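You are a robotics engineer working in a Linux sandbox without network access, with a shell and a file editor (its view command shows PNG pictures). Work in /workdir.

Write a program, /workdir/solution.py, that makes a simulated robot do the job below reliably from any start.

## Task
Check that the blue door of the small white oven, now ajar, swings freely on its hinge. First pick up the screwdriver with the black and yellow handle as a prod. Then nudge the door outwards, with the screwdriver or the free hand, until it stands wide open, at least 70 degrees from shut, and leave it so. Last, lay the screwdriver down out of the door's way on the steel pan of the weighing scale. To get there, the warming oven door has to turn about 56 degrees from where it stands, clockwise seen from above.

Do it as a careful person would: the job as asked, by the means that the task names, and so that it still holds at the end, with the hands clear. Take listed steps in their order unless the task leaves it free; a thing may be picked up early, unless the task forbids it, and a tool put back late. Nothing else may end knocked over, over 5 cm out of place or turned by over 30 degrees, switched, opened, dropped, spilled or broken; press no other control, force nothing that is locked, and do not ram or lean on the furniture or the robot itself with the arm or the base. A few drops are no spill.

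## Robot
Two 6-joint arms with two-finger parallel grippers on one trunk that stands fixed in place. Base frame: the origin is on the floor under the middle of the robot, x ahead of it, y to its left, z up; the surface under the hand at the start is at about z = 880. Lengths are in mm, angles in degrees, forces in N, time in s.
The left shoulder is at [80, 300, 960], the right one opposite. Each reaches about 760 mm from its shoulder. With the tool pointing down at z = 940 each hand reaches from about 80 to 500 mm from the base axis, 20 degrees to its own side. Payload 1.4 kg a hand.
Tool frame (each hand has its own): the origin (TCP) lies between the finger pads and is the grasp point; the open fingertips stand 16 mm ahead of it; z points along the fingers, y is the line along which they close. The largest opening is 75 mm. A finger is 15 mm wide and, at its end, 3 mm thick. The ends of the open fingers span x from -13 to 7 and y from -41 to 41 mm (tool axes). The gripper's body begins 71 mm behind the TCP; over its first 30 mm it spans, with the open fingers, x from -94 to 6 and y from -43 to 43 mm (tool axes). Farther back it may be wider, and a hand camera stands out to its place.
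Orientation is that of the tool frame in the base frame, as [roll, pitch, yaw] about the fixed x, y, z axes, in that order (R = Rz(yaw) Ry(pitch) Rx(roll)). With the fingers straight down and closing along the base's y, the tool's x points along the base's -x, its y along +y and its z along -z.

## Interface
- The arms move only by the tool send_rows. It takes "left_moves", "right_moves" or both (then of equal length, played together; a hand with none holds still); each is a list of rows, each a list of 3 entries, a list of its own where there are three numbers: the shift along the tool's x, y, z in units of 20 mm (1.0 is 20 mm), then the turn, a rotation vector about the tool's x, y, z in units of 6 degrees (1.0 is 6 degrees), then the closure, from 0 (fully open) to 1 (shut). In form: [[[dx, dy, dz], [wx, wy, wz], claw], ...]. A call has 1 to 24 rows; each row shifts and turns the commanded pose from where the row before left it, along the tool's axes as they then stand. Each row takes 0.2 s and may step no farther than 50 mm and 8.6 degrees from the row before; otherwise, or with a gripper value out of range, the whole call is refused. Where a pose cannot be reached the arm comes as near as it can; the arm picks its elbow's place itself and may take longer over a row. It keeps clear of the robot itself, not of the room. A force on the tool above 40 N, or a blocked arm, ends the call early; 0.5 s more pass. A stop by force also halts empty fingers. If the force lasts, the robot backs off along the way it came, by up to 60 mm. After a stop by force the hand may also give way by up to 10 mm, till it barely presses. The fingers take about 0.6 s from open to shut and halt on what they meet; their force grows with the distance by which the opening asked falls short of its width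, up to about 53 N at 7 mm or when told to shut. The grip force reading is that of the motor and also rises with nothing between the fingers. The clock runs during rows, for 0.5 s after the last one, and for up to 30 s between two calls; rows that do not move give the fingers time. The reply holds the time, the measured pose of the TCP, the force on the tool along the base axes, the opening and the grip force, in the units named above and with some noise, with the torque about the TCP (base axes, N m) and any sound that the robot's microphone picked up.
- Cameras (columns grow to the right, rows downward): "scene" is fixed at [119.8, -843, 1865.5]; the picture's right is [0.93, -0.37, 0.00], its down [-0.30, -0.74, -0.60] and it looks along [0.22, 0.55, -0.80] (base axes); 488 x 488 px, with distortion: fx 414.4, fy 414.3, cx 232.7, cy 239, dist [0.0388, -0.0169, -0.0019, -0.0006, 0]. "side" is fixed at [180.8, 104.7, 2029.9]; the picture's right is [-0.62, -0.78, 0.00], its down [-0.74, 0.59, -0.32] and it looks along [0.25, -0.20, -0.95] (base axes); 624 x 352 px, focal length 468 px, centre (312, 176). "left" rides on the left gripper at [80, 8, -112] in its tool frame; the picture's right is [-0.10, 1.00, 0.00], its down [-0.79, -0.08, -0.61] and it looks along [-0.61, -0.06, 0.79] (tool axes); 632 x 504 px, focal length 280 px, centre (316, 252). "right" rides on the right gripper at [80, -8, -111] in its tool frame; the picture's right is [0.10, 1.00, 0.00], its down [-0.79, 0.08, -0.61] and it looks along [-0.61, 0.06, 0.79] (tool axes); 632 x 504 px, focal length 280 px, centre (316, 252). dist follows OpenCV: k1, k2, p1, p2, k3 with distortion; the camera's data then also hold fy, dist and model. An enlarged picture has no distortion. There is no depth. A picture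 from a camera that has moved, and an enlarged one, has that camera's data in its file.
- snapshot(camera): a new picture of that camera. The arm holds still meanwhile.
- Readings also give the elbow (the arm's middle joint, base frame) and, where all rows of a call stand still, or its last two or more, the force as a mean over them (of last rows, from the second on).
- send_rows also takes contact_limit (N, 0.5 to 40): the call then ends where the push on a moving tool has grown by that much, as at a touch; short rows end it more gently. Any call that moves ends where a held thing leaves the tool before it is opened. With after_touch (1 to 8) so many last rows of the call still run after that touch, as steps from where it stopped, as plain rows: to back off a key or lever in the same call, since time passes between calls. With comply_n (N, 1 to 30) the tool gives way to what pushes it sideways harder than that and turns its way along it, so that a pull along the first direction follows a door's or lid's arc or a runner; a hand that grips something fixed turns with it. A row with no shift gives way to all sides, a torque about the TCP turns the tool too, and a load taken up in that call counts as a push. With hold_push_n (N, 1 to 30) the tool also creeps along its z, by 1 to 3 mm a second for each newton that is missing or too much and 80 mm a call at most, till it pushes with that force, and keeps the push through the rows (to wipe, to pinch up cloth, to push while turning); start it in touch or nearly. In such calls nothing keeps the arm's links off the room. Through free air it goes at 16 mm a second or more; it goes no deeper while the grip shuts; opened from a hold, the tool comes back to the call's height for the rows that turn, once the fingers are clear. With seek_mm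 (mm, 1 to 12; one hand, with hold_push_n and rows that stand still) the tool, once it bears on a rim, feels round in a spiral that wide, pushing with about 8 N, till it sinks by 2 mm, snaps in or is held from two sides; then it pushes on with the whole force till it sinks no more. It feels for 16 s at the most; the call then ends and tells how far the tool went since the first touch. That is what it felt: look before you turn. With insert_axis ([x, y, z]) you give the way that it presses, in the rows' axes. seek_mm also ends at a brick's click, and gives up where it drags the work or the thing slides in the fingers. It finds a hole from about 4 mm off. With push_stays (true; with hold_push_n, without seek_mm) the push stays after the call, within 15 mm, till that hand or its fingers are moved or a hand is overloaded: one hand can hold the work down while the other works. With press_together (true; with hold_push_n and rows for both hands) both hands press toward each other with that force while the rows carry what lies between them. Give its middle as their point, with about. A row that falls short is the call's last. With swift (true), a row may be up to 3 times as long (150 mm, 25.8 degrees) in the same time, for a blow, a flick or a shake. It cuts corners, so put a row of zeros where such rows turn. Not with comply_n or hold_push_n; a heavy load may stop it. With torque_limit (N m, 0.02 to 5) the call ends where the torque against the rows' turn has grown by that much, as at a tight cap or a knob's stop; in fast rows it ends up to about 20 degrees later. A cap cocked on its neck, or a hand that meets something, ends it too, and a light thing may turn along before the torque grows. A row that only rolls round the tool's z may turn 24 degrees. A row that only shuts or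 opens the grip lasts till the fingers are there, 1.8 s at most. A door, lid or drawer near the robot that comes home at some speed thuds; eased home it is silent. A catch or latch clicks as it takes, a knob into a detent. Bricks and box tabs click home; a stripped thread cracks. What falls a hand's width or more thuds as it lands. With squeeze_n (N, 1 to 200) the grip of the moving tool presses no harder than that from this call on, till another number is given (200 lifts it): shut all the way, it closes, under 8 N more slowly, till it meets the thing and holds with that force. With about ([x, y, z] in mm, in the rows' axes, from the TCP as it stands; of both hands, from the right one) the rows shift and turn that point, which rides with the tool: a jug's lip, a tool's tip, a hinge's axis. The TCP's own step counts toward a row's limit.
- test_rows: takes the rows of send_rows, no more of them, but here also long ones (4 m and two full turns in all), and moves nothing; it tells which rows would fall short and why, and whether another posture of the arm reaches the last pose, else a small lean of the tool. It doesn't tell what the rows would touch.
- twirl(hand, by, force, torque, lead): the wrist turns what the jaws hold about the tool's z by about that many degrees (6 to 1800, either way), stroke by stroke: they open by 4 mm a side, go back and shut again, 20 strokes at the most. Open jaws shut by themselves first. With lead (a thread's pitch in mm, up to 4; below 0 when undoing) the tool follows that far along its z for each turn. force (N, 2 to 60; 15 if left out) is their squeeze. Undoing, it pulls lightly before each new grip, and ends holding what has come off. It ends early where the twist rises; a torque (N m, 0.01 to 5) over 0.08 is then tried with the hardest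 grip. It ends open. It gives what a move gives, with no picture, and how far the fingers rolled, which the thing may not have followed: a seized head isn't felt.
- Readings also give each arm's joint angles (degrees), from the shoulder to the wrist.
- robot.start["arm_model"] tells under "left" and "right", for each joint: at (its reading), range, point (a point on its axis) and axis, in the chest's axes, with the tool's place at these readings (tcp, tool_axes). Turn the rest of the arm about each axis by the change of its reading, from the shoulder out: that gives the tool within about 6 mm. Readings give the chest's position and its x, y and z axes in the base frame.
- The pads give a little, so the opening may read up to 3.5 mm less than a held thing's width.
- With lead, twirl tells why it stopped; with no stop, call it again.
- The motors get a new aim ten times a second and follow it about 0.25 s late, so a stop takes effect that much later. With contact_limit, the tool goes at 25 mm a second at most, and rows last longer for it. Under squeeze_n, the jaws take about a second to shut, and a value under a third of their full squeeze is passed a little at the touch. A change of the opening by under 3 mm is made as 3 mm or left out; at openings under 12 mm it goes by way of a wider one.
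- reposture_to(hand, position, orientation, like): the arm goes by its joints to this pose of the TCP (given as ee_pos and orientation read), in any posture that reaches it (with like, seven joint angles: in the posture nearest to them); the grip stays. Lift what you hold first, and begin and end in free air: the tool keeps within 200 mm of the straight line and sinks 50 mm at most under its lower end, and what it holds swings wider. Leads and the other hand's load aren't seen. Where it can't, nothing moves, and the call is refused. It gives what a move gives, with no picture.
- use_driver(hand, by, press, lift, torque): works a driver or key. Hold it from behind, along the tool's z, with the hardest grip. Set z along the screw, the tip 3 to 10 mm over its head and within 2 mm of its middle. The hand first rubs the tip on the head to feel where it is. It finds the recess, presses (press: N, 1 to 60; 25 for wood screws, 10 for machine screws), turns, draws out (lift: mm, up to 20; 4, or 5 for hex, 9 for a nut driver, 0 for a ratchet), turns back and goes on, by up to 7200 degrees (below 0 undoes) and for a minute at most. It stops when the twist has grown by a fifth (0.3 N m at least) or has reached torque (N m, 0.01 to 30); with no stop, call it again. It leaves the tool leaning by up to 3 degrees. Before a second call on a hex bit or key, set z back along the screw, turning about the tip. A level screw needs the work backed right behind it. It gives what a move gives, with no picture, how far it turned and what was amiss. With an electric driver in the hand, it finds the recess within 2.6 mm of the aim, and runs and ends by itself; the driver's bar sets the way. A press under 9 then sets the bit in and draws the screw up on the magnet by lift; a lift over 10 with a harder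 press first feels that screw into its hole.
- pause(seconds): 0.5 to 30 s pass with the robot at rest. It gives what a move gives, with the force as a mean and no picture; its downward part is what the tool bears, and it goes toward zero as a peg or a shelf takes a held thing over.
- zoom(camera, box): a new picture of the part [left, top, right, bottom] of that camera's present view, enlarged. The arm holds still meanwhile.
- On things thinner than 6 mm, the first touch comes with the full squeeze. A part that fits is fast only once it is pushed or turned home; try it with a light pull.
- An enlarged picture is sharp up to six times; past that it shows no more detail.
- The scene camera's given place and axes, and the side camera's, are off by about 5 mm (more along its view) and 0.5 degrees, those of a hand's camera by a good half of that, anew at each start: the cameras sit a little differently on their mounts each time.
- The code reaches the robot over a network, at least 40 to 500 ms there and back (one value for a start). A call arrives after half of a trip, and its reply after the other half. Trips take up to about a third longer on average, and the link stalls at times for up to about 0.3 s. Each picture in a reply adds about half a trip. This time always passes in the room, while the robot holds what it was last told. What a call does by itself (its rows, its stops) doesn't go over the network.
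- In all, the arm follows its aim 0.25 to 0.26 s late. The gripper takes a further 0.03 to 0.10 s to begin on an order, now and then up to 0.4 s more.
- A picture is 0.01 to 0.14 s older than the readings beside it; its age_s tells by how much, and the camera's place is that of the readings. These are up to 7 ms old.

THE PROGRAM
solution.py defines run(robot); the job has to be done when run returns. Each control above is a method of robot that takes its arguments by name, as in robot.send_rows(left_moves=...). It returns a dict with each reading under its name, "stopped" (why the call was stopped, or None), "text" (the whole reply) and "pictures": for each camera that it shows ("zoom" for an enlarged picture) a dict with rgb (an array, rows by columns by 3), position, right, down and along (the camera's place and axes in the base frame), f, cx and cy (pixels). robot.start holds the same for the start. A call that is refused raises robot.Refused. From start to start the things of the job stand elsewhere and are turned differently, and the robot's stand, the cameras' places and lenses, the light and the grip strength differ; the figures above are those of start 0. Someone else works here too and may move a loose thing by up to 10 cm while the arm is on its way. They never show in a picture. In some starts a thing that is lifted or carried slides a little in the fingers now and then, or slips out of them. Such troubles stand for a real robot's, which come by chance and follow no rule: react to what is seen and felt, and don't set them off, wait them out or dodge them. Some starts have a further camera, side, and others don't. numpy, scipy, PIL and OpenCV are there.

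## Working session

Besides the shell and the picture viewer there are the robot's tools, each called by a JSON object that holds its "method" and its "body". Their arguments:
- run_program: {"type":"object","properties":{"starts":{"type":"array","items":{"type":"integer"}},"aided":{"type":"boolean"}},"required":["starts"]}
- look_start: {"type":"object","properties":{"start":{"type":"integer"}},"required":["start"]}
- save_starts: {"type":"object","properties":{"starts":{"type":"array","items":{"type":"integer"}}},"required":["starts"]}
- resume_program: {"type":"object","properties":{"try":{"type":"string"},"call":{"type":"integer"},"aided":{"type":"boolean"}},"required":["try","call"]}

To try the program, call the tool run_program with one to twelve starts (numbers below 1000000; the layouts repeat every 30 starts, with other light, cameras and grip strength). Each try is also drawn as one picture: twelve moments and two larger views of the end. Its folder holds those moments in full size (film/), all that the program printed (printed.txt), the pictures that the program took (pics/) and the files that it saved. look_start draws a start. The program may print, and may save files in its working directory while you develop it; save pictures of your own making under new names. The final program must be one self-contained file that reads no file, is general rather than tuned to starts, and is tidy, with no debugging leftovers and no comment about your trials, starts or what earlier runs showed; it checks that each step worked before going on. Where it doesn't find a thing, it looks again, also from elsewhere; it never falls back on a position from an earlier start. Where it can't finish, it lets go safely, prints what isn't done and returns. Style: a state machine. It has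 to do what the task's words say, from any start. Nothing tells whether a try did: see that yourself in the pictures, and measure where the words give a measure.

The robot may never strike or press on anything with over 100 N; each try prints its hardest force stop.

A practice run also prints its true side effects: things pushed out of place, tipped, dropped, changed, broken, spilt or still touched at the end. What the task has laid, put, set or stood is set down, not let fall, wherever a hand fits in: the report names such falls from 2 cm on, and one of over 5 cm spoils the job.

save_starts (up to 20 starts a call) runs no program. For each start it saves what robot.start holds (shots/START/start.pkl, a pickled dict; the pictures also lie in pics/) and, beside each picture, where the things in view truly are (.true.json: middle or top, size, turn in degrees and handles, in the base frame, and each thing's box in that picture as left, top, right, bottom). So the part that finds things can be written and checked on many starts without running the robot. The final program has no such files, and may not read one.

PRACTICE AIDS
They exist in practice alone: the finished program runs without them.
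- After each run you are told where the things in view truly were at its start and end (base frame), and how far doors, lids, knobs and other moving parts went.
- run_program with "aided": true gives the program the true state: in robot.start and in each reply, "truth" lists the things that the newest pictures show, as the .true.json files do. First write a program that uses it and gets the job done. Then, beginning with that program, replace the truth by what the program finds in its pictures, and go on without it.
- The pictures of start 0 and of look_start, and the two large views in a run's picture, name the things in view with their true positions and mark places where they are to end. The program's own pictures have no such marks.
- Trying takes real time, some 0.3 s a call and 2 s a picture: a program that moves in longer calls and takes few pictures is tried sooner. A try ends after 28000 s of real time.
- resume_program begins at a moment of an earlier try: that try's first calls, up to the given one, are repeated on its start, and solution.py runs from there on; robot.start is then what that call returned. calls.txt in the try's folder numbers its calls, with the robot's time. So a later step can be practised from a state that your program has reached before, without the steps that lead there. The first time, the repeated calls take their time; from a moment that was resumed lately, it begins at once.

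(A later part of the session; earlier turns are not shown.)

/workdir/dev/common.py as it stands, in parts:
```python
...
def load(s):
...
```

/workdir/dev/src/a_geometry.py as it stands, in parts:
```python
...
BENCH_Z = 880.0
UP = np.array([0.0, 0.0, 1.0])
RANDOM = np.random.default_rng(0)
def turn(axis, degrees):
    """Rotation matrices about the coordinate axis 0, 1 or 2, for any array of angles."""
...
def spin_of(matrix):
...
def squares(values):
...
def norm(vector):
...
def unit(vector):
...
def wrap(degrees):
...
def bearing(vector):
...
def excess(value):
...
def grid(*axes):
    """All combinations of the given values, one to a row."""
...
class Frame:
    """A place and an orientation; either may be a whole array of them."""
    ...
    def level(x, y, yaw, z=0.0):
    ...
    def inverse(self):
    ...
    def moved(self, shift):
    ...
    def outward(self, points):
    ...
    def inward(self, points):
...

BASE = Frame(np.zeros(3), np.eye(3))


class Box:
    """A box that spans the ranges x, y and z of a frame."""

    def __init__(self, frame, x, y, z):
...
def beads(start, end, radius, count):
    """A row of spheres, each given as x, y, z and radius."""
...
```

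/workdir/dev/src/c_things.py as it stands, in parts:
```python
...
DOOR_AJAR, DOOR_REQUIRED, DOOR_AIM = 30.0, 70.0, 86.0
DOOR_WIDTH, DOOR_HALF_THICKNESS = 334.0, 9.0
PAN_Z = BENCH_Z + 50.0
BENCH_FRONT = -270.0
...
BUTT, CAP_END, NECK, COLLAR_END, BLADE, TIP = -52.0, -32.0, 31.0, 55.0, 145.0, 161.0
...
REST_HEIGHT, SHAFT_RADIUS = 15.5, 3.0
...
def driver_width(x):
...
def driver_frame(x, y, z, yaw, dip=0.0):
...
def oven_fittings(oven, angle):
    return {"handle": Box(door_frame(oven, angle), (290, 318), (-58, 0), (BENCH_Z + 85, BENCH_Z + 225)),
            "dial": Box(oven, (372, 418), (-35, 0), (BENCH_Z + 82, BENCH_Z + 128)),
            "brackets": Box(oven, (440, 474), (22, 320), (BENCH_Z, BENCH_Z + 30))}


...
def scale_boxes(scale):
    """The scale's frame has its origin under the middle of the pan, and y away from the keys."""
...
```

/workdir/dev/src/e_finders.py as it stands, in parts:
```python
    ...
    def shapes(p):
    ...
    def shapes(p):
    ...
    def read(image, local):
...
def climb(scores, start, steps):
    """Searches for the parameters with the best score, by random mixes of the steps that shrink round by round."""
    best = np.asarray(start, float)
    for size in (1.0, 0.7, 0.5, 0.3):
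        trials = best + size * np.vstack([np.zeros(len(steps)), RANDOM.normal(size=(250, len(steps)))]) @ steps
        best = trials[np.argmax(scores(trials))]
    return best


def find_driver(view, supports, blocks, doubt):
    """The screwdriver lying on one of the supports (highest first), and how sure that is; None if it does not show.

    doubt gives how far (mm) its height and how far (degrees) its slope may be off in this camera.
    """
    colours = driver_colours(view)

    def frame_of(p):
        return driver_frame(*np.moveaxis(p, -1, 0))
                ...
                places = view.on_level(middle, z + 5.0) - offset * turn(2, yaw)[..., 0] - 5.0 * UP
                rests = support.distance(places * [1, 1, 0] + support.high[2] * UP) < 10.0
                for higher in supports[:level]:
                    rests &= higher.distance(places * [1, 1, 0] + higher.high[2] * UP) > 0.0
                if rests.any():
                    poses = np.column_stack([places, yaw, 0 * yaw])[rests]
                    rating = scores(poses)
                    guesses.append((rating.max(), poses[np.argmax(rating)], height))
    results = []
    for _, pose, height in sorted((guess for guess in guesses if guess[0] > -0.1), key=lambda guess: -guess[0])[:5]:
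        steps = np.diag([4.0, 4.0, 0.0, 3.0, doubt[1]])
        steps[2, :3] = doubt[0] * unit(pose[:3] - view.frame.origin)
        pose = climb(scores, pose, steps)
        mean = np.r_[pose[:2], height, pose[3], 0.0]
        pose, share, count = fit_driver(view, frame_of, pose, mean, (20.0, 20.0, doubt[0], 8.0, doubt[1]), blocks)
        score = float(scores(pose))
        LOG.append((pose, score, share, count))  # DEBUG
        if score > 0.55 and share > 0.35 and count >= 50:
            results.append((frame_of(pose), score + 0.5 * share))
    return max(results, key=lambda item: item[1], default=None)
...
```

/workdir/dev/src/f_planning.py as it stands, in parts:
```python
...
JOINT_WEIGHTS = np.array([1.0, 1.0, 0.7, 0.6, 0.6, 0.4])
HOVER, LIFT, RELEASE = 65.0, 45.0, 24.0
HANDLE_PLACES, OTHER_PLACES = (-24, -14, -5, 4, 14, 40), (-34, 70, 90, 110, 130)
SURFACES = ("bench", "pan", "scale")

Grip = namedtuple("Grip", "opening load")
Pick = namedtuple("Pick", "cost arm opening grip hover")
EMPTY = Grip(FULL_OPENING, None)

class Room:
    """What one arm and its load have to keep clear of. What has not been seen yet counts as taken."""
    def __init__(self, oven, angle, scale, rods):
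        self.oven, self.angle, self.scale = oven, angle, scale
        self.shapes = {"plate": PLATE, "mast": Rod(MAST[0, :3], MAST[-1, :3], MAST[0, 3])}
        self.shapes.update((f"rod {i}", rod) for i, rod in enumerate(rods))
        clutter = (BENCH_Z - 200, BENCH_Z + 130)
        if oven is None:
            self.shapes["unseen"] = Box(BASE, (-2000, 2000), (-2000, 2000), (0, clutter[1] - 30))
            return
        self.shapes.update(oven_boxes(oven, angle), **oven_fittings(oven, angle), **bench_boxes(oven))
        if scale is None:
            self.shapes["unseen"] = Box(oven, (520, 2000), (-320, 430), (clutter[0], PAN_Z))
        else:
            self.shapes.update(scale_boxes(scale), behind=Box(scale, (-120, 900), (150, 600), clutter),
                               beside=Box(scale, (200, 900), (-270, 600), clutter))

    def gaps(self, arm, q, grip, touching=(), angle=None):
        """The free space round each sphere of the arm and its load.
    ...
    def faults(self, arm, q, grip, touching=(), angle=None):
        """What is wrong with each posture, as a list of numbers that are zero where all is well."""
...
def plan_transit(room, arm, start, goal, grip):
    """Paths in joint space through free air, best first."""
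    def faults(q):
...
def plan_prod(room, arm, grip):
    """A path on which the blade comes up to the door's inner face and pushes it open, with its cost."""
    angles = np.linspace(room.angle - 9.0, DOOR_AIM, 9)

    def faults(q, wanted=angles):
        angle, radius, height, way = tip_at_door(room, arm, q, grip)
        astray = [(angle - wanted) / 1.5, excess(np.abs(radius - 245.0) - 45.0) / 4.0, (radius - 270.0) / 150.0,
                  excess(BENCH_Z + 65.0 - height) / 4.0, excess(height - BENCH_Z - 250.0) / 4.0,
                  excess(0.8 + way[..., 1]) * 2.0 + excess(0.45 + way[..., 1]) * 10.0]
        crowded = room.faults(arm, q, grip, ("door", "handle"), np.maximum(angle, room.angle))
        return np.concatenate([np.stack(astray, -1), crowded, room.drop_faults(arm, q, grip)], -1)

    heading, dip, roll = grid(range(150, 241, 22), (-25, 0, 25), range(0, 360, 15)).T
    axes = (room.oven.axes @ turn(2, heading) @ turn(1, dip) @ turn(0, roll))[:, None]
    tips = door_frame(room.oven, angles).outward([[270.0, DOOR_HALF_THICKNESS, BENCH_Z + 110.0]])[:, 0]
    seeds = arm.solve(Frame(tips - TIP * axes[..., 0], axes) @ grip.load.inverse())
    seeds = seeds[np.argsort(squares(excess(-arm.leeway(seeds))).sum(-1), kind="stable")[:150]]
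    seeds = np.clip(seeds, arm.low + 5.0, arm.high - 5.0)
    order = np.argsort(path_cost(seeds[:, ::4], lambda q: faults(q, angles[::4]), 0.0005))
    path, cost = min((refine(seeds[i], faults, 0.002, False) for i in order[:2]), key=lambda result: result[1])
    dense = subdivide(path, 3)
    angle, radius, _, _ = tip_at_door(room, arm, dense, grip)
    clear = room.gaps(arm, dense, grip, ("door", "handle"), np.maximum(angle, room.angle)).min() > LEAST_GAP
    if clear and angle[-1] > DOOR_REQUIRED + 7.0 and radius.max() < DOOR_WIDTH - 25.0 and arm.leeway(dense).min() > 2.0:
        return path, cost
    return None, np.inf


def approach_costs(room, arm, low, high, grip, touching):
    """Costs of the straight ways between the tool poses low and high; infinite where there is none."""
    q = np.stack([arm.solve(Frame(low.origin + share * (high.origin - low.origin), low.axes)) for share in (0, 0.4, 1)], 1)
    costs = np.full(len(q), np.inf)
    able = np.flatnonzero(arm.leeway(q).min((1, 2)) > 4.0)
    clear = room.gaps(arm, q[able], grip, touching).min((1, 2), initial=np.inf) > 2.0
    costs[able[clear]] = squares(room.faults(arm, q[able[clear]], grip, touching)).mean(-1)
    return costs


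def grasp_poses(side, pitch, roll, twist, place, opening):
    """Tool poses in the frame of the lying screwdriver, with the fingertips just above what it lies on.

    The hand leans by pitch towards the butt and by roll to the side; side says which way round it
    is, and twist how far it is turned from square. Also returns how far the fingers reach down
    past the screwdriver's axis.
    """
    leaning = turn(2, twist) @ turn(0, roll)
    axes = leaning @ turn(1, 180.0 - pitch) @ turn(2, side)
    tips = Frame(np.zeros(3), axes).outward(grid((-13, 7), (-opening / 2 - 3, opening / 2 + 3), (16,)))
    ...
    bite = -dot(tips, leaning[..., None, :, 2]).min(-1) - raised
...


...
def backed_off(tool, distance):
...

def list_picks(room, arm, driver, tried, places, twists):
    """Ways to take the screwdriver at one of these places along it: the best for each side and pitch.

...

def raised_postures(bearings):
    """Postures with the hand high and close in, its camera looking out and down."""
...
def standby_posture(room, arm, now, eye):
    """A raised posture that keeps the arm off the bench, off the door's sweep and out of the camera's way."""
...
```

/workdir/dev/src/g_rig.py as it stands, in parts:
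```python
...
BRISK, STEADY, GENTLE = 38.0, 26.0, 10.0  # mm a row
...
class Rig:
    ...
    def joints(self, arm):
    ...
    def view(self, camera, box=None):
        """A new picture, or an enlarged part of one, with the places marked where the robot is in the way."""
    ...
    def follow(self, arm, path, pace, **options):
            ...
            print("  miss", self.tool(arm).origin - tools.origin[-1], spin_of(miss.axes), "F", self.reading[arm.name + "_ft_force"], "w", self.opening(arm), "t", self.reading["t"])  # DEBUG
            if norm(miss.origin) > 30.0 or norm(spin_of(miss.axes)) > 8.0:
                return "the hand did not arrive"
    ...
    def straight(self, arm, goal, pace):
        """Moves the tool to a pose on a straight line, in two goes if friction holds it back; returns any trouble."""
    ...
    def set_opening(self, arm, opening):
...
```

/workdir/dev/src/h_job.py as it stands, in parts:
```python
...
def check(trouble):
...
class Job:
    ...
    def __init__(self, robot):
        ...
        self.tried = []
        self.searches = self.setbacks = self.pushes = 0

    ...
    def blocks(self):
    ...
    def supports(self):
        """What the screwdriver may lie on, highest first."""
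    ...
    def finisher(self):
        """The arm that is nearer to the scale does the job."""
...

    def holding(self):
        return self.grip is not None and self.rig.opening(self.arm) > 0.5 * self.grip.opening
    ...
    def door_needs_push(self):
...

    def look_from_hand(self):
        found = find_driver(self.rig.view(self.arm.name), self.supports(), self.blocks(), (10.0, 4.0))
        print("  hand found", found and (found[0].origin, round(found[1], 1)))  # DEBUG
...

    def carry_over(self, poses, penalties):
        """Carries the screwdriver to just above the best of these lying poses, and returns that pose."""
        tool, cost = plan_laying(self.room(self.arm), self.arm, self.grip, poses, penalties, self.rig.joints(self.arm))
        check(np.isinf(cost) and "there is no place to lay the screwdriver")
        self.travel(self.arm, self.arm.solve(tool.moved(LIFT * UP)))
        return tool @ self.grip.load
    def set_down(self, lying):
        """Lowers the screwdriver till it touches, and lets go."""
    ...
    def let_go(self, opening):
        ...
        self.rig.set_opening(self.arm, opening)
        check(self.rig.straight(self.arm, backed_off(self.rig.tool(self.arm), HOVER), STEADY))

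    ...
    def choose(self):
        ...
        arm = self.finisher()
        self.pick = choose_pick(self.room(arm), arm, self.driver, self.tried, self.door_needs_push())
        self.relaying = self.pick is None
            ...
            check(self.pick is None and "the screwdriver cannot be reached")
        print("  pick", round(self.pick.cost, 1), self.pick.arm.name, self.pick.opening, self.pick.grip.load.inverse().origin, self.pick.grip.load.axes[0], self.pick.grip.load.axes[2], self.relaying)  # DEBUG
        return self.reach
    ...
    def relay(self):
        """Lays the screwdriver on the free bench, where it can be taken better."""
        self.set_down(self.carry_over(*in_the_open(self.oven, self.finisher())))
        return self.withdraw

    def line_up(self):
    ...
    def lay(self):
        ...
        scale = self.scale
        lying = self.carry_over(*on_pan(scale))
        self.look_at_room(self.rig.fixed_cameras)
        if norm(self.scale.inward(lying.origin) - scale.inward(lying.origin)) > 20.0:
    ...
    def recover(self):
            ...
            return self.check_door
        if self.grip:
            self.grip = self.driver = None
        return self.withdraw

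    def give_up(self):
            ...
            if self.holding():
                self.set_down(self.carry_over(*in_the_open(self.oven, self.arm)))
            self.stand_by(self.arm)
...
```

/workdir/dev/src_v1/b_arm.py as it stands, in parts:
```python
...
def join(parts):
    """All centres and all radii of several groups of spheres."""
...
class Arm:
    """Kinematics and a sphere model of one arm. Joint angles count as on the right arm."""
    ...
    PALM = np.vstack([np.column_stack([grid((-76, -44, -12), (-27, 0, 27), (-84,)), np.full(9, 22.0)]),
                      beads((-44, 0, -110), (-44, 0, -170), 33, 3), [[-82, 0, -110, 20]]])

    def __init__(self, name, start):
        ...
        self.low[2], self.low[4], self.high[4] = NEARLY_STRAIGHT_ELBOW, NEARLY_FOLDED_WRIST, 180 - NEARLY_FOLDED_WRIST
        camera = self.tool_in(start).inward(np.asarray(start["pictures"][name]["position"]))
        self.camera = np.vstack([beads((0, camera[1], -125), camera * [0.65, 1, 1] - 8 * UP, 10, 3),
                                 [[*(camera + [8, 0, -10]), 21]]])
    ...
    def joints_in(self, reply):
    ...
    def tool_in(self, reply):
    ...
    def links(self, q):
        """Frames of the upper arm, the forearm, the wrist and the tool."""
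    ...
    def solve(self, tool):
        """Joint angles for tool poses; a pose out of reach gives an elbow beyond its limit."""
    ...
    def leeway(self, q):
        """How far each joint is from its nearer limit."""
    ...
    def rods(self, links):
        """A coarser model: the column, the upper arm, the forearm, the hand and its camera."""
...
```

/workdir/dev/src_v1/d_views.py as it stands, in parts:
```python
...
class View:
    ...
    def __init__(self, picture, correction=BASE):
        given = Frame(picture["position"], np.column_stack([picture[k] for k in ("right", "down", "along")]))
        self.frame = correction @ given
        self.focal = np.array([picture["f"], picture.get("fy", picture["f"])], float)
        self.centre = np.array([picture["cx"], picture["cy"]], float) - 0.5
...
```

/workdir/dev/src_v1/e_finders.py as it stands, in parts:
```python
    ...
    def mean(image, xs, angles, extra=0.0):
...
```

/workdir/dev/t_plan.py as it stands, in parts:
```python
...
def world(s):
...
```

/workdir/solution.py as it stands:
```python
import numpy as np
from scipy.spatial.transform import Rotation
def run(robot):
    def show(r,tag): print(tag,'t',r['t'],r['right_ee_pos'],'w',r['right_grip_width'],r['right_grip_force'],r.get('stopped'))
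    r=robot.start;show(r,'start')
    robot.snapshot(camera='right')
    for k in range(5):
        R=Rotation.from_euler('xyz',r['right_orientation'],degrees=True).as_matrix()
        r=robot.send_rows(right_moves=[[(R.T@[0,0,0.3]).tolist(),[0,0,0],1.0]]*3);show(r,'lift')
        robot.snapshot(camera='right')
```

View /workdir/view/m.png

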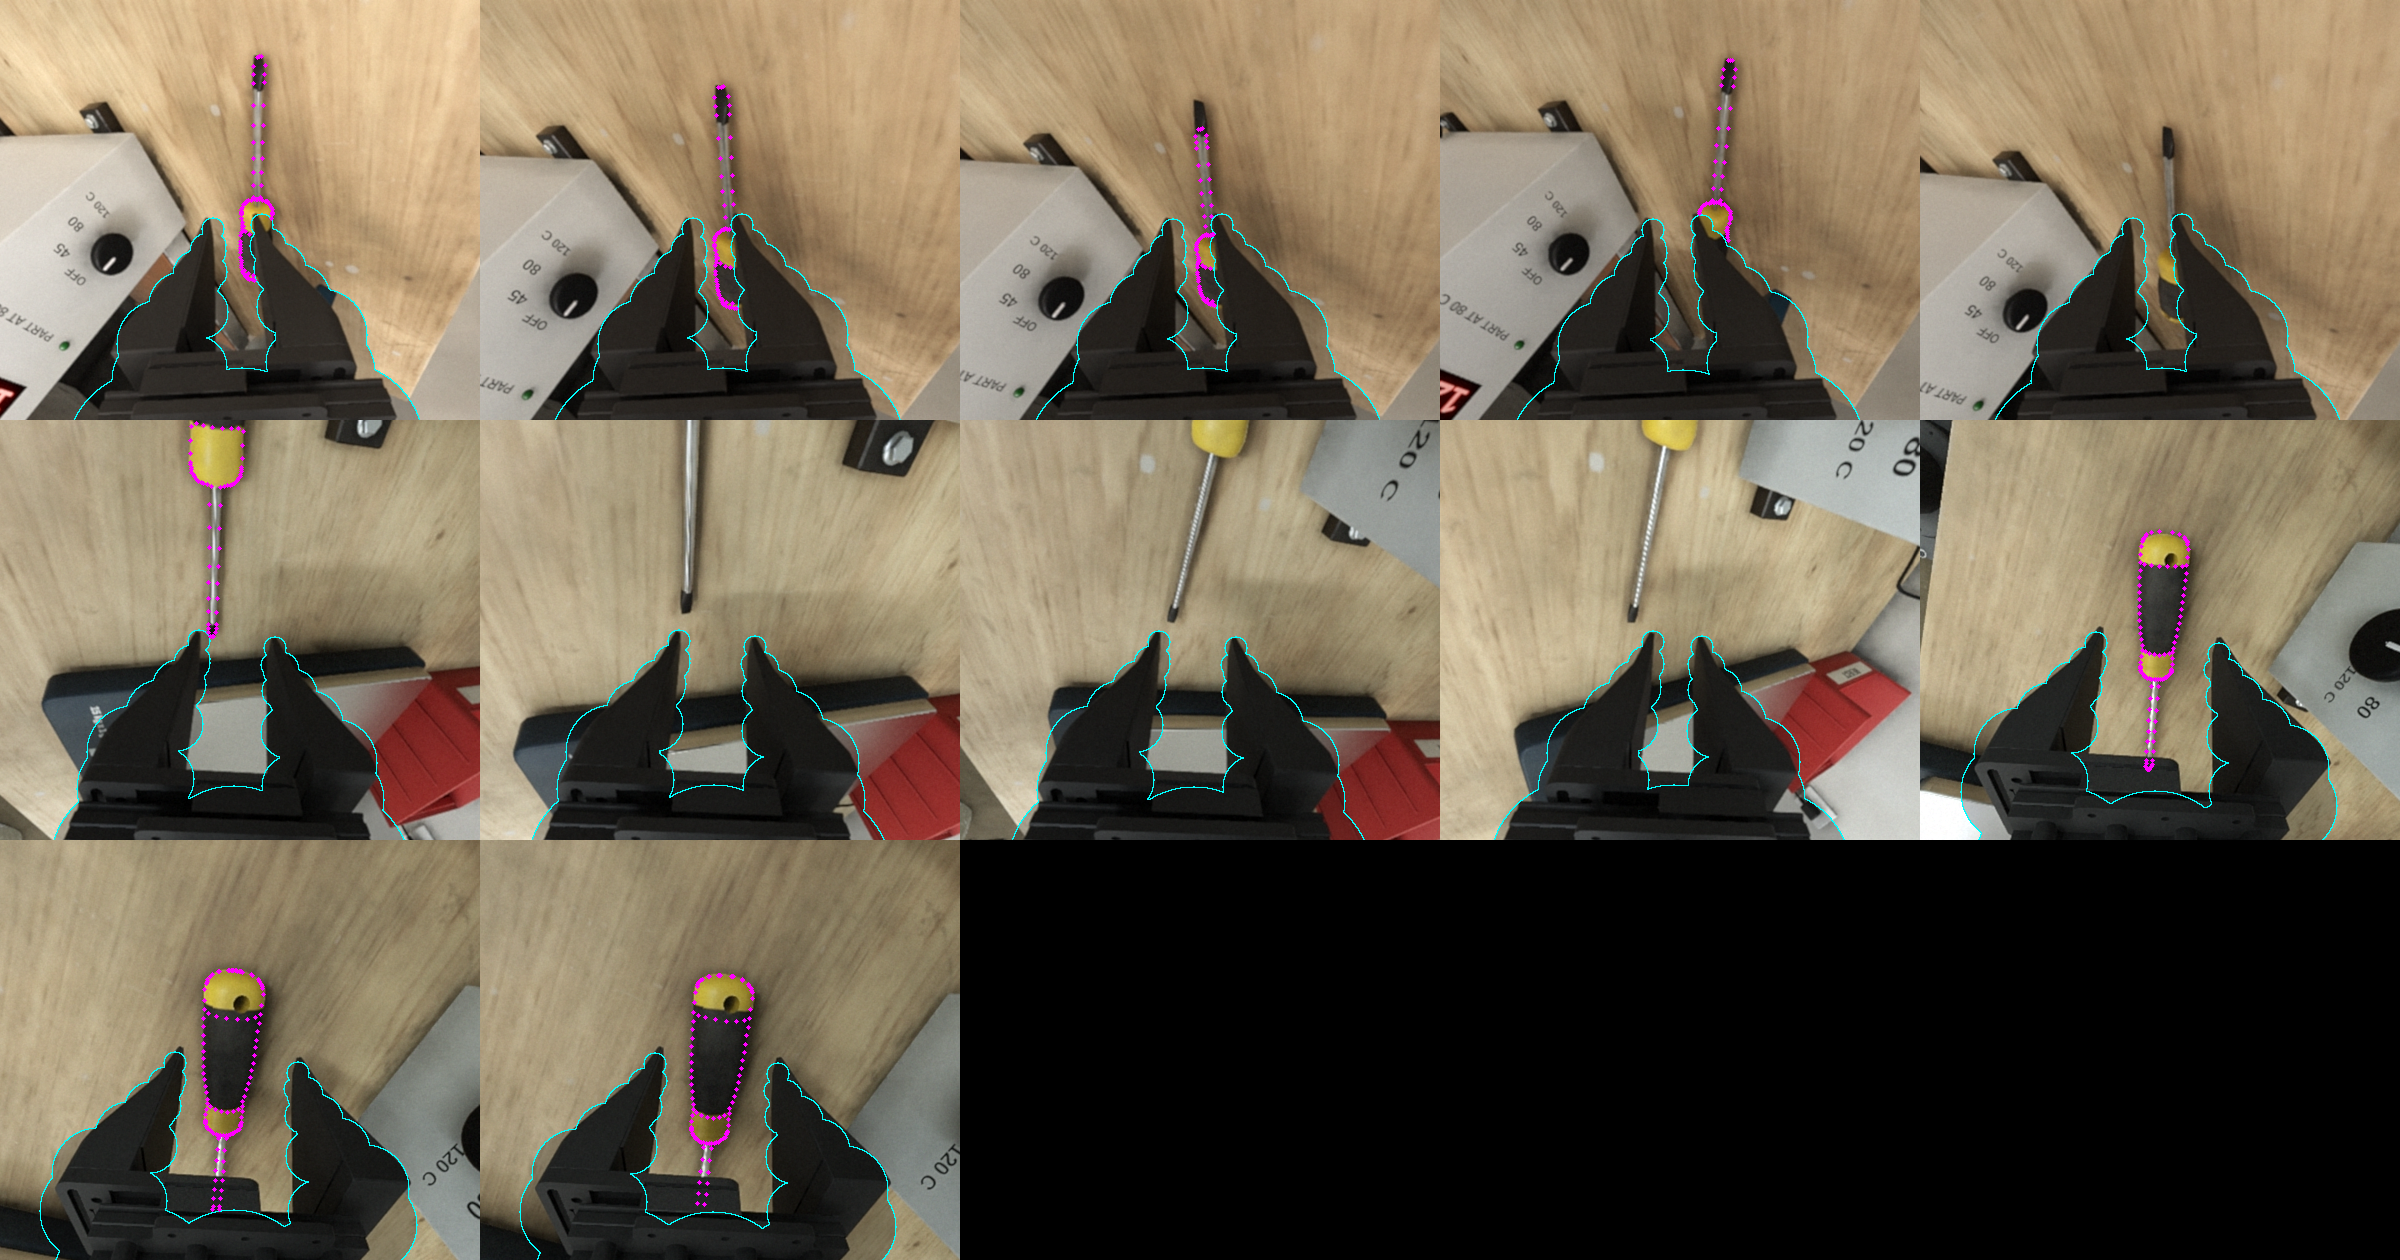

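```bash
cd /workdir/dev && python3 - <<'E'
p='src/b_arm.py';s=open(p).read()
s=s.replace('''                      beads((-44, 0, -110), (-44, 0, -170), 33, 3), [[-82, 0, -110, 20]]])''','''                      beads((-44, 0, -110), (-44, 0, -170), 33, 3), beads((-5, -24, -67), (-5, 24, -67), 12, 4),
                      [[-82, 0, -110, 20]]])''')
s=s.replace('''        camera = self.tool_in(start).inward(np.asarray(start["pictures"][name]["position"]))
''','''        self.lens = self.tool_in(start).inverse() @ camera_frame(start["pictures"][name])
        camera = self.lens.origin
''')
open(p,'w').write(s)
p='src/a_geometry.py';s=open(p).read()
s=s.replace('''BASE = Frame(np.zeros(3), np.eye(3))
''','''BASE = Frame(np.zeros(3), np.eye(3))


def camera_frame(picture):
    return Frame(picture["position"], np.column_stack([picture[axis] for axis in ("right", "down", "along")]))
''')
open(p,'w').write(s)
p='src/d_views.py';s=open(p).read()
s=s.replace('''        given = Frame(picture["position"], np.column_stack([picture[k] for k in ("right", "down", "along")]))
        self.frame = correction @ given
''','''        self.frame = correction @ camera_frame(picture)
''')
open(p,'w').write(s)

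p='src/c_things.py';s=open(p).read()
s=s.replace('''"dial": Box(oven, (372, 418), (-35, 0), (BENCH_Z + 82, BENCH_Z + 128)),''','''"dial": Box(oven, (368, 422), (-39, 0), (BENCH_Z + 78, BENCH_Z + 132)),''')
s=s.rstrip('\n')+'''


def scale_keys(scale):
    return Box(scale, (35, 135), (-205, -155), (BENCH_Z, BENCH_Z + 45))


'''
open(p,'w').write(s)

p='src/e_finders.py';s=open(p).read()
s=s.replace('''def find_driver(view, supports, blocks, doubt):''','''def find_driver(view, supports, blocks, doubt, expected=None):''')
s=s.replace('''    results = []
    for _, pose, height in sorted((guess for guess in guesses if guess[0] > -0.1), key=lambda guess: -guess[0])[:5]:
''','''    guesses = sorted((guess for guess in guesses if guess[0] > -0.1), key=lambda guess: -guess[0])[:5]
    if expected:
        guesses.append((0.0, np.r_[expected.origin, bearing(expected.axes[:, 0]), 0.0], expected.origin[2]))
    results = []
    for _, pose, height in guesses:
''')
s=s.replace('''        steps[2, :3] = doubt[0] * unit(pose[:3] - view.frame.origin)''','''        steps[2, :3] = 1.5 * doubt[0] * unit(pose[:3] - view.frame.origin)''')
s=s.replace('''    for size in (1.0, 0.7, 0.5, 0.3):
        trials = best + size * np.vstack([np.zeros(len(steps)), RANDOM.normal(size=(250, len(steps)))]) @ steps
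''','''    for size in (1.0, 0.8, 0.6, 0.4, 0.3):
        mixes = RANDOM.normal(size=(300, len(steps))) * (RANDOM.random((300, len(steps))) < 0.6)
        trials = np.vstack([best, best + size * mixes @ steps])
''')
open(p,'w').write(s)

p='src/g_rig.py';s=open(p).read()
s=s.replace('norm(miss.origin) > 30.0 or norm(spin_of(miss.axes)) > 8.0','norm(miss.origin) > 45.0 or norm(spin_of(miss.axes)) > 10.0')
open(p,'w').write(s)

p='src/f_planning.py';s=open(p).read()
s=s.replace('''SURFACES = ("bench", "pan", "scale")
''','''EASY_JOB, HARDEST_PROD = 12.0, 30.0
''')
s=s.replace('HOVER, LIFT, RELEASE = 65.0, 45.0, 24.0','HOVER, LIFT, RELEASE = 65.0, 48.0, 24.0')
s=s.replace('''            self.shapes.update(scale_boxes(scale), behind=''','''            self.shapes.update(scale_boxes(scale), keys=scale_keys(scale), behind=''')
s=s.replace('''    if clear and angle[-1] > DOOR_REQUIRED + 7.0 and radius.max() < DOOR_WIDTH - 25.0 and arm.leeway(dense).min() > 2.0:
        return path, cost
    return None, np.inf
''','''    opens = angle[0] < room.angle - 4.0 and angle[-1] > DOOR_REQUIRED + 7.0 and radius.max() < DOOR_WIDTH - 25.0
    return (path, cost) if clear and opens and cost < HARDEST_PROD and arm.leeway(dense).min() > 2.0 else (None, np.inf)
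''')
i=s.index('def approach_costs(');j=s.index('def grasp_poses')
s=s[:i]+'''def approach_costs(room, arm, low, high, grip):
    """Costs of the straight ways between the tool poses low and high; infinite where there is none."""
    q = np.stack([arm.solve(Frame(low.origin + share * (high.origin - low.origin), low.axes)) for share in (0, 0.4, 1)], 1)
    costs = np.full(len(q), np.inf)
    touching = ("bench",) if (low.origin[:, 2] < PAN_Z - 10.0).any() else ("bench", "scale", "pan")
    able = np.flatnonzero(arm.leeway(q).min((1, 2)) > 4.0)
    clear = able[room.gaps(arm, q[able], grip, touching).min((1, 2), initial=np.inf) > 2.0]
    costs[clear] = squares(room.faults(arm, q[clear], grip, touching)).mean(-1)
    return costs


'''+s[j:]
i=s.index('def list_picks(');j=s.index('def raised_postures')
s=s[:i]+'''def sight_costs(arm, grasps, opening):
    """What it costs that the hand's camera would see the handle end-on, behind the fingers or not at all."""
    seen = (backed_off(grasps, HOVER / 2) @ arm.lens).inward(grid((0, 45), [0], [0]))
    down = seen[..., 1] / np.maximum(seen[..., 2], 1.0)
    lost = excess(-0.7 - down) + excess(down + 0.15) * (opening < 45.0)
    steepness = np.degrees(np.arccos(np.abs(unit((grasps @ arm.lens).origin)[..., 0])))
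    return 4.0 * lost.sum(-1) + (excess(28.0 - steepness) / 10.0) ** 2 + excess(9.0 - steepness) * 10.0


def list_picks(room, arm, driver, tried, places, twists):
    """Ways to take the screwdriver at one of these places along it: the best for each side and pitch.

    Grasps like those that have been tried in vain cost more.
    """
    picks = {}
    for place, spare in grid(places, (30.0, 16.0)):
        width = driver_width(place)
        choices = grid((0, 180), range(-50, 51, 10), (0, -7, 7, -14, 14, -21, 21, -30, 30), twists, [place])
        grasps, bite = grasp_poses(*choices.T, width + spare)
        choices, grasps, bite = (part[bite > 4.0] for part in (choices, grasps, bite))
        tools = driver @ grasps
        hovers = backed_off(tools, HOVER)
        costs = approach_costs(room, arm, tools, hovers, Grip(width + spare, None)) + sight_costs(arm, grasps, width + spare)
        costs += ((13.5 - bite) / 4.5) ** 2 + (choices[:, 1] / 50.0) ** 2 + (choices[:, 3] / 8.0) ** 2
        costs += min(((place + 5.0) / 18.0) ** 2, 6.0) + (30.0 - spare) / 14.0
        for change in (load @ grasps for load in tried):
            costs += 2.0 / (1.0 + squares(change.origin / 20.0) + squares(spin_of(change.axes) / 15.0))
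        for i in np.flatnonzero(np.isfinite(costs)):
            kind = tuple(choices[i, :2])
            if kind not in picks or costs[i] < picks[kind].cost:
                picks[kind] = Pick(costs[i], arm, width + spare, Grip(width, grasps[i].inverse()), hovers[i])
    return sorted(picks.values(), key=lambda pick: pick.cost)


def plan_laying(room, arm, grip, spots, now=None):
    """The best way to lay the screwdriver at one of these spots, rolled as need be: the tool's pose and the cost."""
    tools = spots.poses[:, None] @ Frame(np.zeros(3), turn(0, np.arange(-45.0, 46.0, 15.0))) @ grip.load.inverse()
    q = arm.solve(tools)
    costs = spots.costs[:, None] + (tools.axes[..., 2, 1] / 0.35) ** 2
    if now is not None:
        costs += squares((q - now) * JOINT_WEIGHTS / 100.0)
    able = arm.leeway(q).min(-1) > 4.0
    tools, costs = tools[able], costs[able]
    best, least = None, np.inf
    for batch in np.array_split(np.argsort(costs), len(costs) // 100 + 1):
        if not len(batch) or costs[batch[0]] > least - 0.3:
            break
        low = tools[batch]
        total = (costs[batch] + approach_costs(room, arm, low, low.moved(LIFT * UP), grip)
                 + approach_costs(room, arm, low, backed_off(low, LIFT), Grip(grip.opening + RELEASE, None)))
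        if total.min() < least:
            best, least = low[np.argmin(total)], total.min()
    return best, least


def on_pan(scale):
    """Spots where the screwdriver lies well inside the pan; those near its middle cost the least."""
    x, y, yaw = grid(range(-90, 91, 30), range(-90, 91, 30), range(0, 360, 15)).T
    lying = Frame.level(x, y, yaw, PAN_Z + REST_HEIGHT)
    inside = (np.abs(lying.outward([[BUTT, 0, 0], [TIP, 0, 0]])[..., :2]).max(-1) < (112.0, 125.0)).all(-1)
    middle = lying.outward([[30.0, 0, 0]])[:, 0, :2]
    return Spots(scale @ lying[inside], squares(middle[inside] / 45.0))


def finishing_cost(room, arm, grip, with_prod):
    """What the rest of the job costs with this grip."""
    cost = plan_laying(room, arm, grip, on_pan(room.scale))[1]
    return cost + plan_prod(room, arm, grip)[1] if with_prod and np.isfinite(cost) else cost


def in_the_open(room, arm, with_prod):
    """Spots on the free bench, each with what it costs this arm to take the screwdriver there and finish the job."""
    x, y, yaw = grid(range(360, 601, 40), range(-190, -99, 30), range(0, 360, 15)).T
    lying = Frame.level(x, y, yaw, BENCH_Z + REST_HEIGHT)
    inside = lying.outward([[BUTT, 0, 0], [TIP, 0, 0]])[..., 1].min(-1) > BENCH_FRONT + 30.0
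    lying = room.oven @ lying[inside]
    costs = 25.0 + norm(lying.origin - arm.foot) / 50.0
    width = driver_width(0.0)
    grasps, _ = grasp_poses(*grid((0, 180), (-20, 0, 15, 30), [0], [0], [-5]).T, width + 30.0)
    for grasp in grasps:
        tools = lying @ grasp
        taking = approach_costs(room, arm, tools, backed_off(tools, HOVER), Grip(width + 30.0, None))
        costs = np.minimum(costs, 2.0 * taking + finishing_cost(room, arm, Grip(width, grasp.inverse()), with_prod))
    return Spots(lying, costs + excess(-160.0 - y[inside]) / 30.0)


def choose_pick(room, arm, driver, tried, with_prod):
    """The grasp on the handle that is best for all that is left to do, and what all that costs."""
    best, least = None, np.inf
    for pick in list_picks(room, arm, driver, tried, HANDLE_PLACES, [0]):
        if pick.cost + 1.0 > least:
            break
        cost = pick.cost + finishing_cost(room, arm, pick.grip, with_prod)
        if cost < least:
            best, least = pick, cost
    return best, least


def choose_relay(rooms, driver, tried, spots):
    """The best grasp, by either hand and anywhere on the screwdriver, to lay it at one of the spots, and the cost."""
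    picks = [pick for arm, room in rooms.items()
             for pick in list_picks(room, arm, driver, tried, HANDLE_PLACES + OTHER_PLACES, (0, -12, 12, -24, 24))]
    best, least = None, np.inf
    for pick in sorted(picks, key=lambda pick: pick.cost):
        if pick.cost + spots.costs.min() > least:
            break
        cost = pick.cost + plan_laying(rooms[pick.arm], pick.arm, pick.grip, spots)[1]
        if cost < least:
            best, least = pick, cost
    return best, least


'''+s[j:]
s=s.replace('''EMPTY = Grip''','''Spots = namedtuple("Spots", "poses costs")
EMPTY = Grip''')
open(p,'w').write(s)

p='src/h_job.py';s=open(p).read()
s=s.replace('''    def carry_over(self, poses, penalties):
        """Carries the screwdriver to just above the best of these lying poses, and returns that pose."""
        tool, cost = plan_laying(self.room(self.arm), self.arm, self.grip, poses, penalties, self.rig.joints(self.arm))
        check(np.isinf(cost) and "there is no place to lay the screwdriver")
''','''    def carry_over(self, spots):
        """Carries the screwdriver to just above the best of these spots, and returns the pose it is to lie in."""
        tool, _ = plan_laying(self.room(self.arm), self.arm, self.grip, spots, self.rig.joints(self.arm))
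        if tool is None:
            return None
''')
s=s.replace('''        check(self.rig.straight(self.arm, backed_off(self.rig.tool(self.arm), HOVER), STEADY))''','''        check(self.rig.straight(self.arm, backed_off(self.rig.tool(self.arm), LIFT), STEADY))''')
s=s.replace('''    def look_from_hand(self):
        found = find_driver(self.rig.view(self.arm.name), self.supports(), self.blocks(), (10.0, 4.0))''','''    def look_from_hand(self):
        found = find_driver(self.rig.view(self.arm.name), self.supports(), self.blocks(), (10.0, 4.0), self.driver)''')
s=s.replace('''    def holding(self):''','''    def free_spots(self):
        """Where the screwdriver may be laid on the bench, rated as if the other arm stood by."""
        return in_the_open(Room(self.oven, self.angle, self.scale, []), self.finisher(), self.door_needs_push())

    def holding(self):''').replace('rated as if the other arm stood by','to be taken up again by the finishing arm')
i=s.index('        self.pick = choose_pick(');j=s.index('        print("  pick"')
s=s[:i]+'''        self.pick, cost = choose_pick(self.room(arm), arm, self.driver, self.tried, self.door_needs_push())
        self.relaying = False
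        if cost > EASY_JOB:
            rooms = {each: self.room(each) for each in self.rig.arms}
            pick, relay_cost = choose_relay(rooms, self.driver, self.tried, self.free_spots())
            print("  costs", cost, relay_cost)  # DEBUG
            if relay_cost + 4.0 * (self.relays + 1) < cost:
                self.pick, self.relaying = pick, True
        check(self.pick is None and "the screwdriver cannot be reached")
'''+s[j:]
s=s.replace('self.searches = self.setbacks = self.pushes = 0','self.searches = self.setbacks = self.relays = self.pushes = 0')
s=s.replace('''        self.set_down(self.carry_over(*in_the_open(self.oven, self.finisher())))
        return self.withdraw
''','''        lying = self.carry_over(self.free_spots())
        check(not lying and "there is no place to lay the screwdriver")
        self.set_down(lying)
        self.relays += 1
        return self.withdraw
''')
s=s.replace('''        lying = self.carry_over(*on_pan(scale))
''','''        lying = self.carry_over(on_pan(scale))
        if not lying:
            return self.relay
''')
s=s.replace('''                self.set_down(self.carry_over(*in_the_open(self.oven, self.arm)))''','''                self.relay()''')
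s=s.replace('''        if self.grip:
            self.grip = self.driver = None
        return self.withdraw''','''        if self.grip:
            self.grip = self.driver = None
            self.rig.set_opening(self.arm, self.pick.opening)
        return self.withdraw''')
open(p,'w').write(s)
E
cat > t_plan2.py <<'E'
from t_plan import *
def desc(pk):
    g=pk.grip.load.inverse();side='A' if g.axes[0,0]<0 else 'B'
    return '%s %s pitch %3.0f roll %3.0f twist %3.0f x %3.0f op %2.0f pick %.1f'%(pk.arm.name[0],side,np.degrees(np.arcsin(g.axes[0,2])),np.degrees(np.arcsin(abs(g.axes[2,1]))),np.degrees(np.arcsin(abs(g.axes[0,1]))),g.origin[0],pk.opening,pk.cost)
def decide(s,d,F,S,D,angle=30.,prod=True):
    R=Arm('right',d);L=Arm('left',d)
    ql=L.joints_in(d);qr=R.joints_in(d);eye=np.array(d['pictures']['scene']['position'])
    if s%30==5: ql=standby_posture(Room(F,30.,S,R.rods(R.links(qr))),L,ql,eye)
    room=Room(F,angle,S,L.rods(L.links(ql)));t0=time.time();rooms={R:room,L:Room(F,angle,S,R.rods(R.links(qr)))}
    pk,c=choose_pick(room,R,D,[],prod);rel='';c2=None
    if c>EASY_JOB:
        sp=in_the_open(Room(F,angle,S,[]),R,prod);p2,c2=choose_relay(rooms,D,[],sp);rel='(relay %.1f)'%c2
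        if c2+4<c:
            pk=p2;t,_=plan_laying(rooms[pk.arm],pk.arm,pk.grip,sp);ly=t@pk.grip.load
            D2=driver_frame(*ly.origin,bearing(ly.axes[:,0]));p3,c3=choose_pick(room,R,D2,[],prod)
            rel='RELAY %.1f -> %s %.0f then %.1f'%(c2,F.inward(ly.origin)[:2].round(),wrap(bearing(ly.axes[:,0])-bearing(F.axes[:,0])),c3)
    if pk is None: return 'NONE'
    t1=time.time();A=pk.arm
    p=next(plan_transit(rooms[A],A,qr if A is R else ql,A.solve(pk.hover),Grip(pk.opening,None)),None);t2=time.time()
    return ' '.join([desc(pk),'all %.1f'%c,'gap %.0f'%rooms[A].gaps(A,A.solve(D@pk.grip.load.inverse()),Grip(pk.opening,None),('bench',)).min(),'' if p is not None else 'NO TRANSIT','%.1fs %.1fs'%(t1-t0,t2-t1),rel])
if __name__=='__main__':
  for s in ([int(x) for x in sys.argv[1:]] or range(30)):
    print(s,decide(s,*world(s)),flush=True)
E
python3 t_plan2.py
```

```text
0 r A pitch -10 roll   7 twist   0 x   4 op 61 pick 1.5 all 3.4 gap 15  3.1s 0.3s 
1 r A pitch -10 roll   7 twist   0 x   4 op 61 pick 2.1 all 5.7 gap 11  1.5s 0.3s 
2 r A pitch  10 roll   0 twist   0 x  -5 op 61 pick 0.0 all 3.5 gap 34  1.8s 0.3s 
3 r A pitch   0 roll   0 twist   0 x  -5 op 61 pick 0.0 all 3.5 gap 29  3.7s 0.3s 
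4 r A pitch  20 roll   0 twist   0 x  -5 op 61 pick 0.2 all 5.4 gap 37  1.6s 0.3s 
5 l A pitch -10 roll  30 twist   0 x  90 op 22 pick 9.4 all inf gap 19  2.7s 0.3s RELAY 18.4 -> [ 520. -190.] 165 then 8.9
6 r B pitch -20 roll   0 twist   0 x  -5 op 61 pick 0.3 all 2.4 gap 19  0.9s 0.2s 
7 r A pitch   0 roll   0 twist   0 x  -5 op 61 pick 0.0 all 4.1 gap 29  2.5s 0.2s 
8 r A pitch -10 roll   0 twist   0 x -24 op 62 pick 1.4 all 4.9 gap 27  2.0s 0.2s 
9 r A pitch  30 roll   0 twist   0 x -14 op 62 pick 1.6 all 6.9 gap 11  0.7s 0.2s 
10 r B pitch   0 roll   7 twist   0 x  -5 op 61 pick 0.8 all 6.7 gap 28  1.9s 0.3s 
11 r B pitch -20 roll   0 twist   0 x   4 op 61 pick 0.6 all 3.4 gap 35  2.3s 0.4s 
12 r B pitch -20 roll   0 twist   0 x  -5 op 61 pick 0.2 all 2.3 gap 37  1.7s 0.6s 
13 r B pitch -10 roll  14 twist   0 x  -5 op 47 pick 3.3 all 9.6 gap 20  1.6s 0.2s 
14 r A pitch  10 roll   0 twist   0 x  -5 op 61 pick 0.0 all 2.7 gap 34  1.3s 0.2s 
15 r A pitch  20 roll   0 twist   0 x  -5 op 61 pick 0.2 all 5.4 gap 31  1.8s 0.2s 
16 r A pitch -10 roll   7 twist   0 x  70 op 36 pick 6.5 all inf gap 20  4.9s 0.3s RELAY 9.7 -> [ 400. -160.] 15 then 3.1
17 r B pitch -10 roll  14 twist   0 x  14 op 45 pick 4.9 all 11.2 gap 10  2.6s 0.3s 
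18 r A pitch -10 roll   7 twist   0 x  -5 op 61 pick 0.9 all 3.7 gap 26  2.6s 0.2s 
19 r B pitch -10 roll  14 twist   0 x  14 op 45 pick 4.4 all 10.4 gap 12  1.6s 0.2s 
20 r A pitch  10 roll   0 twist   0 x  -5 op 61 pick 0.0 all 3.5 gap 34  1.9s 0.6s 
21 r B pitch -40 roll   7 twist   0 x   4 op 47 pick 5.3 all inf gap 13  5.3s 0.3s RELAY 9.8 -> [ 560. -100.] -120 then 4.0
22 r B pitch  20 roll   0 twist  12 x -24 op 62 pick 4.5 all inf gap 15  7.0s 0.3s RELAY 8.5 -> [ 440. -190.] 45 then 2.7
23 r A pitch -10 roll  14 twist   0 x  -5 op 47 pick 3.1 all 5.3 gap 24  2.1s 0.3s 
24 r B pitch -30 roll   0 twist   0 x  14 op 59 pick 1.8 all 15.4 gap 15  5.1s 0.3s RELAY 4.0 -> [ 400. -160.] 0 then 2.4
25 r A pitch -10 roll   0 twist   0 x  -5 op 61 pick 0.2 all 2.4 gap 21  3.6s 0.3s 
26 r A pitch  30 roll   0 twist   0 x  -5 op 61 pick 0.5 all 3.9 gap 39  1.9s 0.2s 
27 r A pitch  20 roll   0 twist   0 x  -5 op 61 pick 0.3 all 5.4 gap 23  2.0s 0.3s 
28 r B pitch -10 roll  14 twist   0 x  14 op 45 pick 4.0 all 10.1 gap 29  1.7s 0.3s 
29 r A pitch -10 roll  14 twist   0 x  -5 op 47 pick 3.1 all 5.1 gap 21  2.6s 0.2s 
```

```bash
cd /workdir && wc -l dev/src/*.py && cat dev/build.py && cat dev/debug_tail.py
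```

```text
  158 dev/src/a_geometry.py
  113 dev/src/b_arm.py
   76 dev/src/c_things.py
  146 dev/src/d_views.py
  295 dev/src/e_finders.py
  363 dev/src/f_planning.py
  115 dev/src/g_rig.py
  360 dev/src/h_job.py
 1626 total
import sys,glob,re
src=''.join(open(f).read() for f in sorted(glob.glob('/workdir/dev/src/*.py')))
if len(sys.argv)>1 and sys.argv[1]=='final':
    src=''.join(l for l in src.splitlines(True) if not l.rstrip().endswith('# DEBUG'))
else:
    src+=open('/workdir/dev/debug_tail.py').read()
open('/workdir/solution.py','w').write(src);compile(src,'s','exec');print(len(src.splitlines()),'lines')


import pickle as _pk
np.set_printoptions(precision=1, suppress=True, linewidth=200)
class _Proxy:
    def __init__(s, robot):
        s._r = robot; s.start = robot.start; s.Refused = robot.Refused; s.log = []; s.last = {k: v for k, v in robot.start.items() if k != 'pictures'}; s.n = 0
    def __getattr__(s, name):
        f = getattr(s._r, name)
        def call(**kw):
            s.n += 1
            r = f(**kw)
            if name in ('snapshot', 'zoom'): s.log.append((s.n, name, kw, s.last, r))
            elif name == 'test_rows':
                if 'fall short' in r['text']: print('  test', r['text'][:300])
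            else:
                s.last = r
                if r['stopped'] or 'reach' in r['text'] or 'sound' in r['text'] or 'heard' in r['text']: print('  call', s.n, 'stopped', r['stopped'], '|', [l for l in r['text'].split('\n') if not l.startswith(('left_', 'right_', 'chest', 't:'))])
            return r
        return call
def run(robot):
    import contextlib, io
    p = _Proxy(robot); out = io.StringIO()
    try:
        with contextlib.redirect_stdout(out):
            Job(p).run()
    finally:
        _pk.dump((robot.start, p.log), open('log.pkl', 'wb'))
        open('debug.txt', 'w').write(out.getvalue())
        L = out.getvalue().splitlines()
        print(' '.join(l[7:] for l in L if l.startswith('State'))[:600])
        print('\n'.join(l[:160] for l in L if l.startswith(('Setback', 'Not done')))[:700])
```

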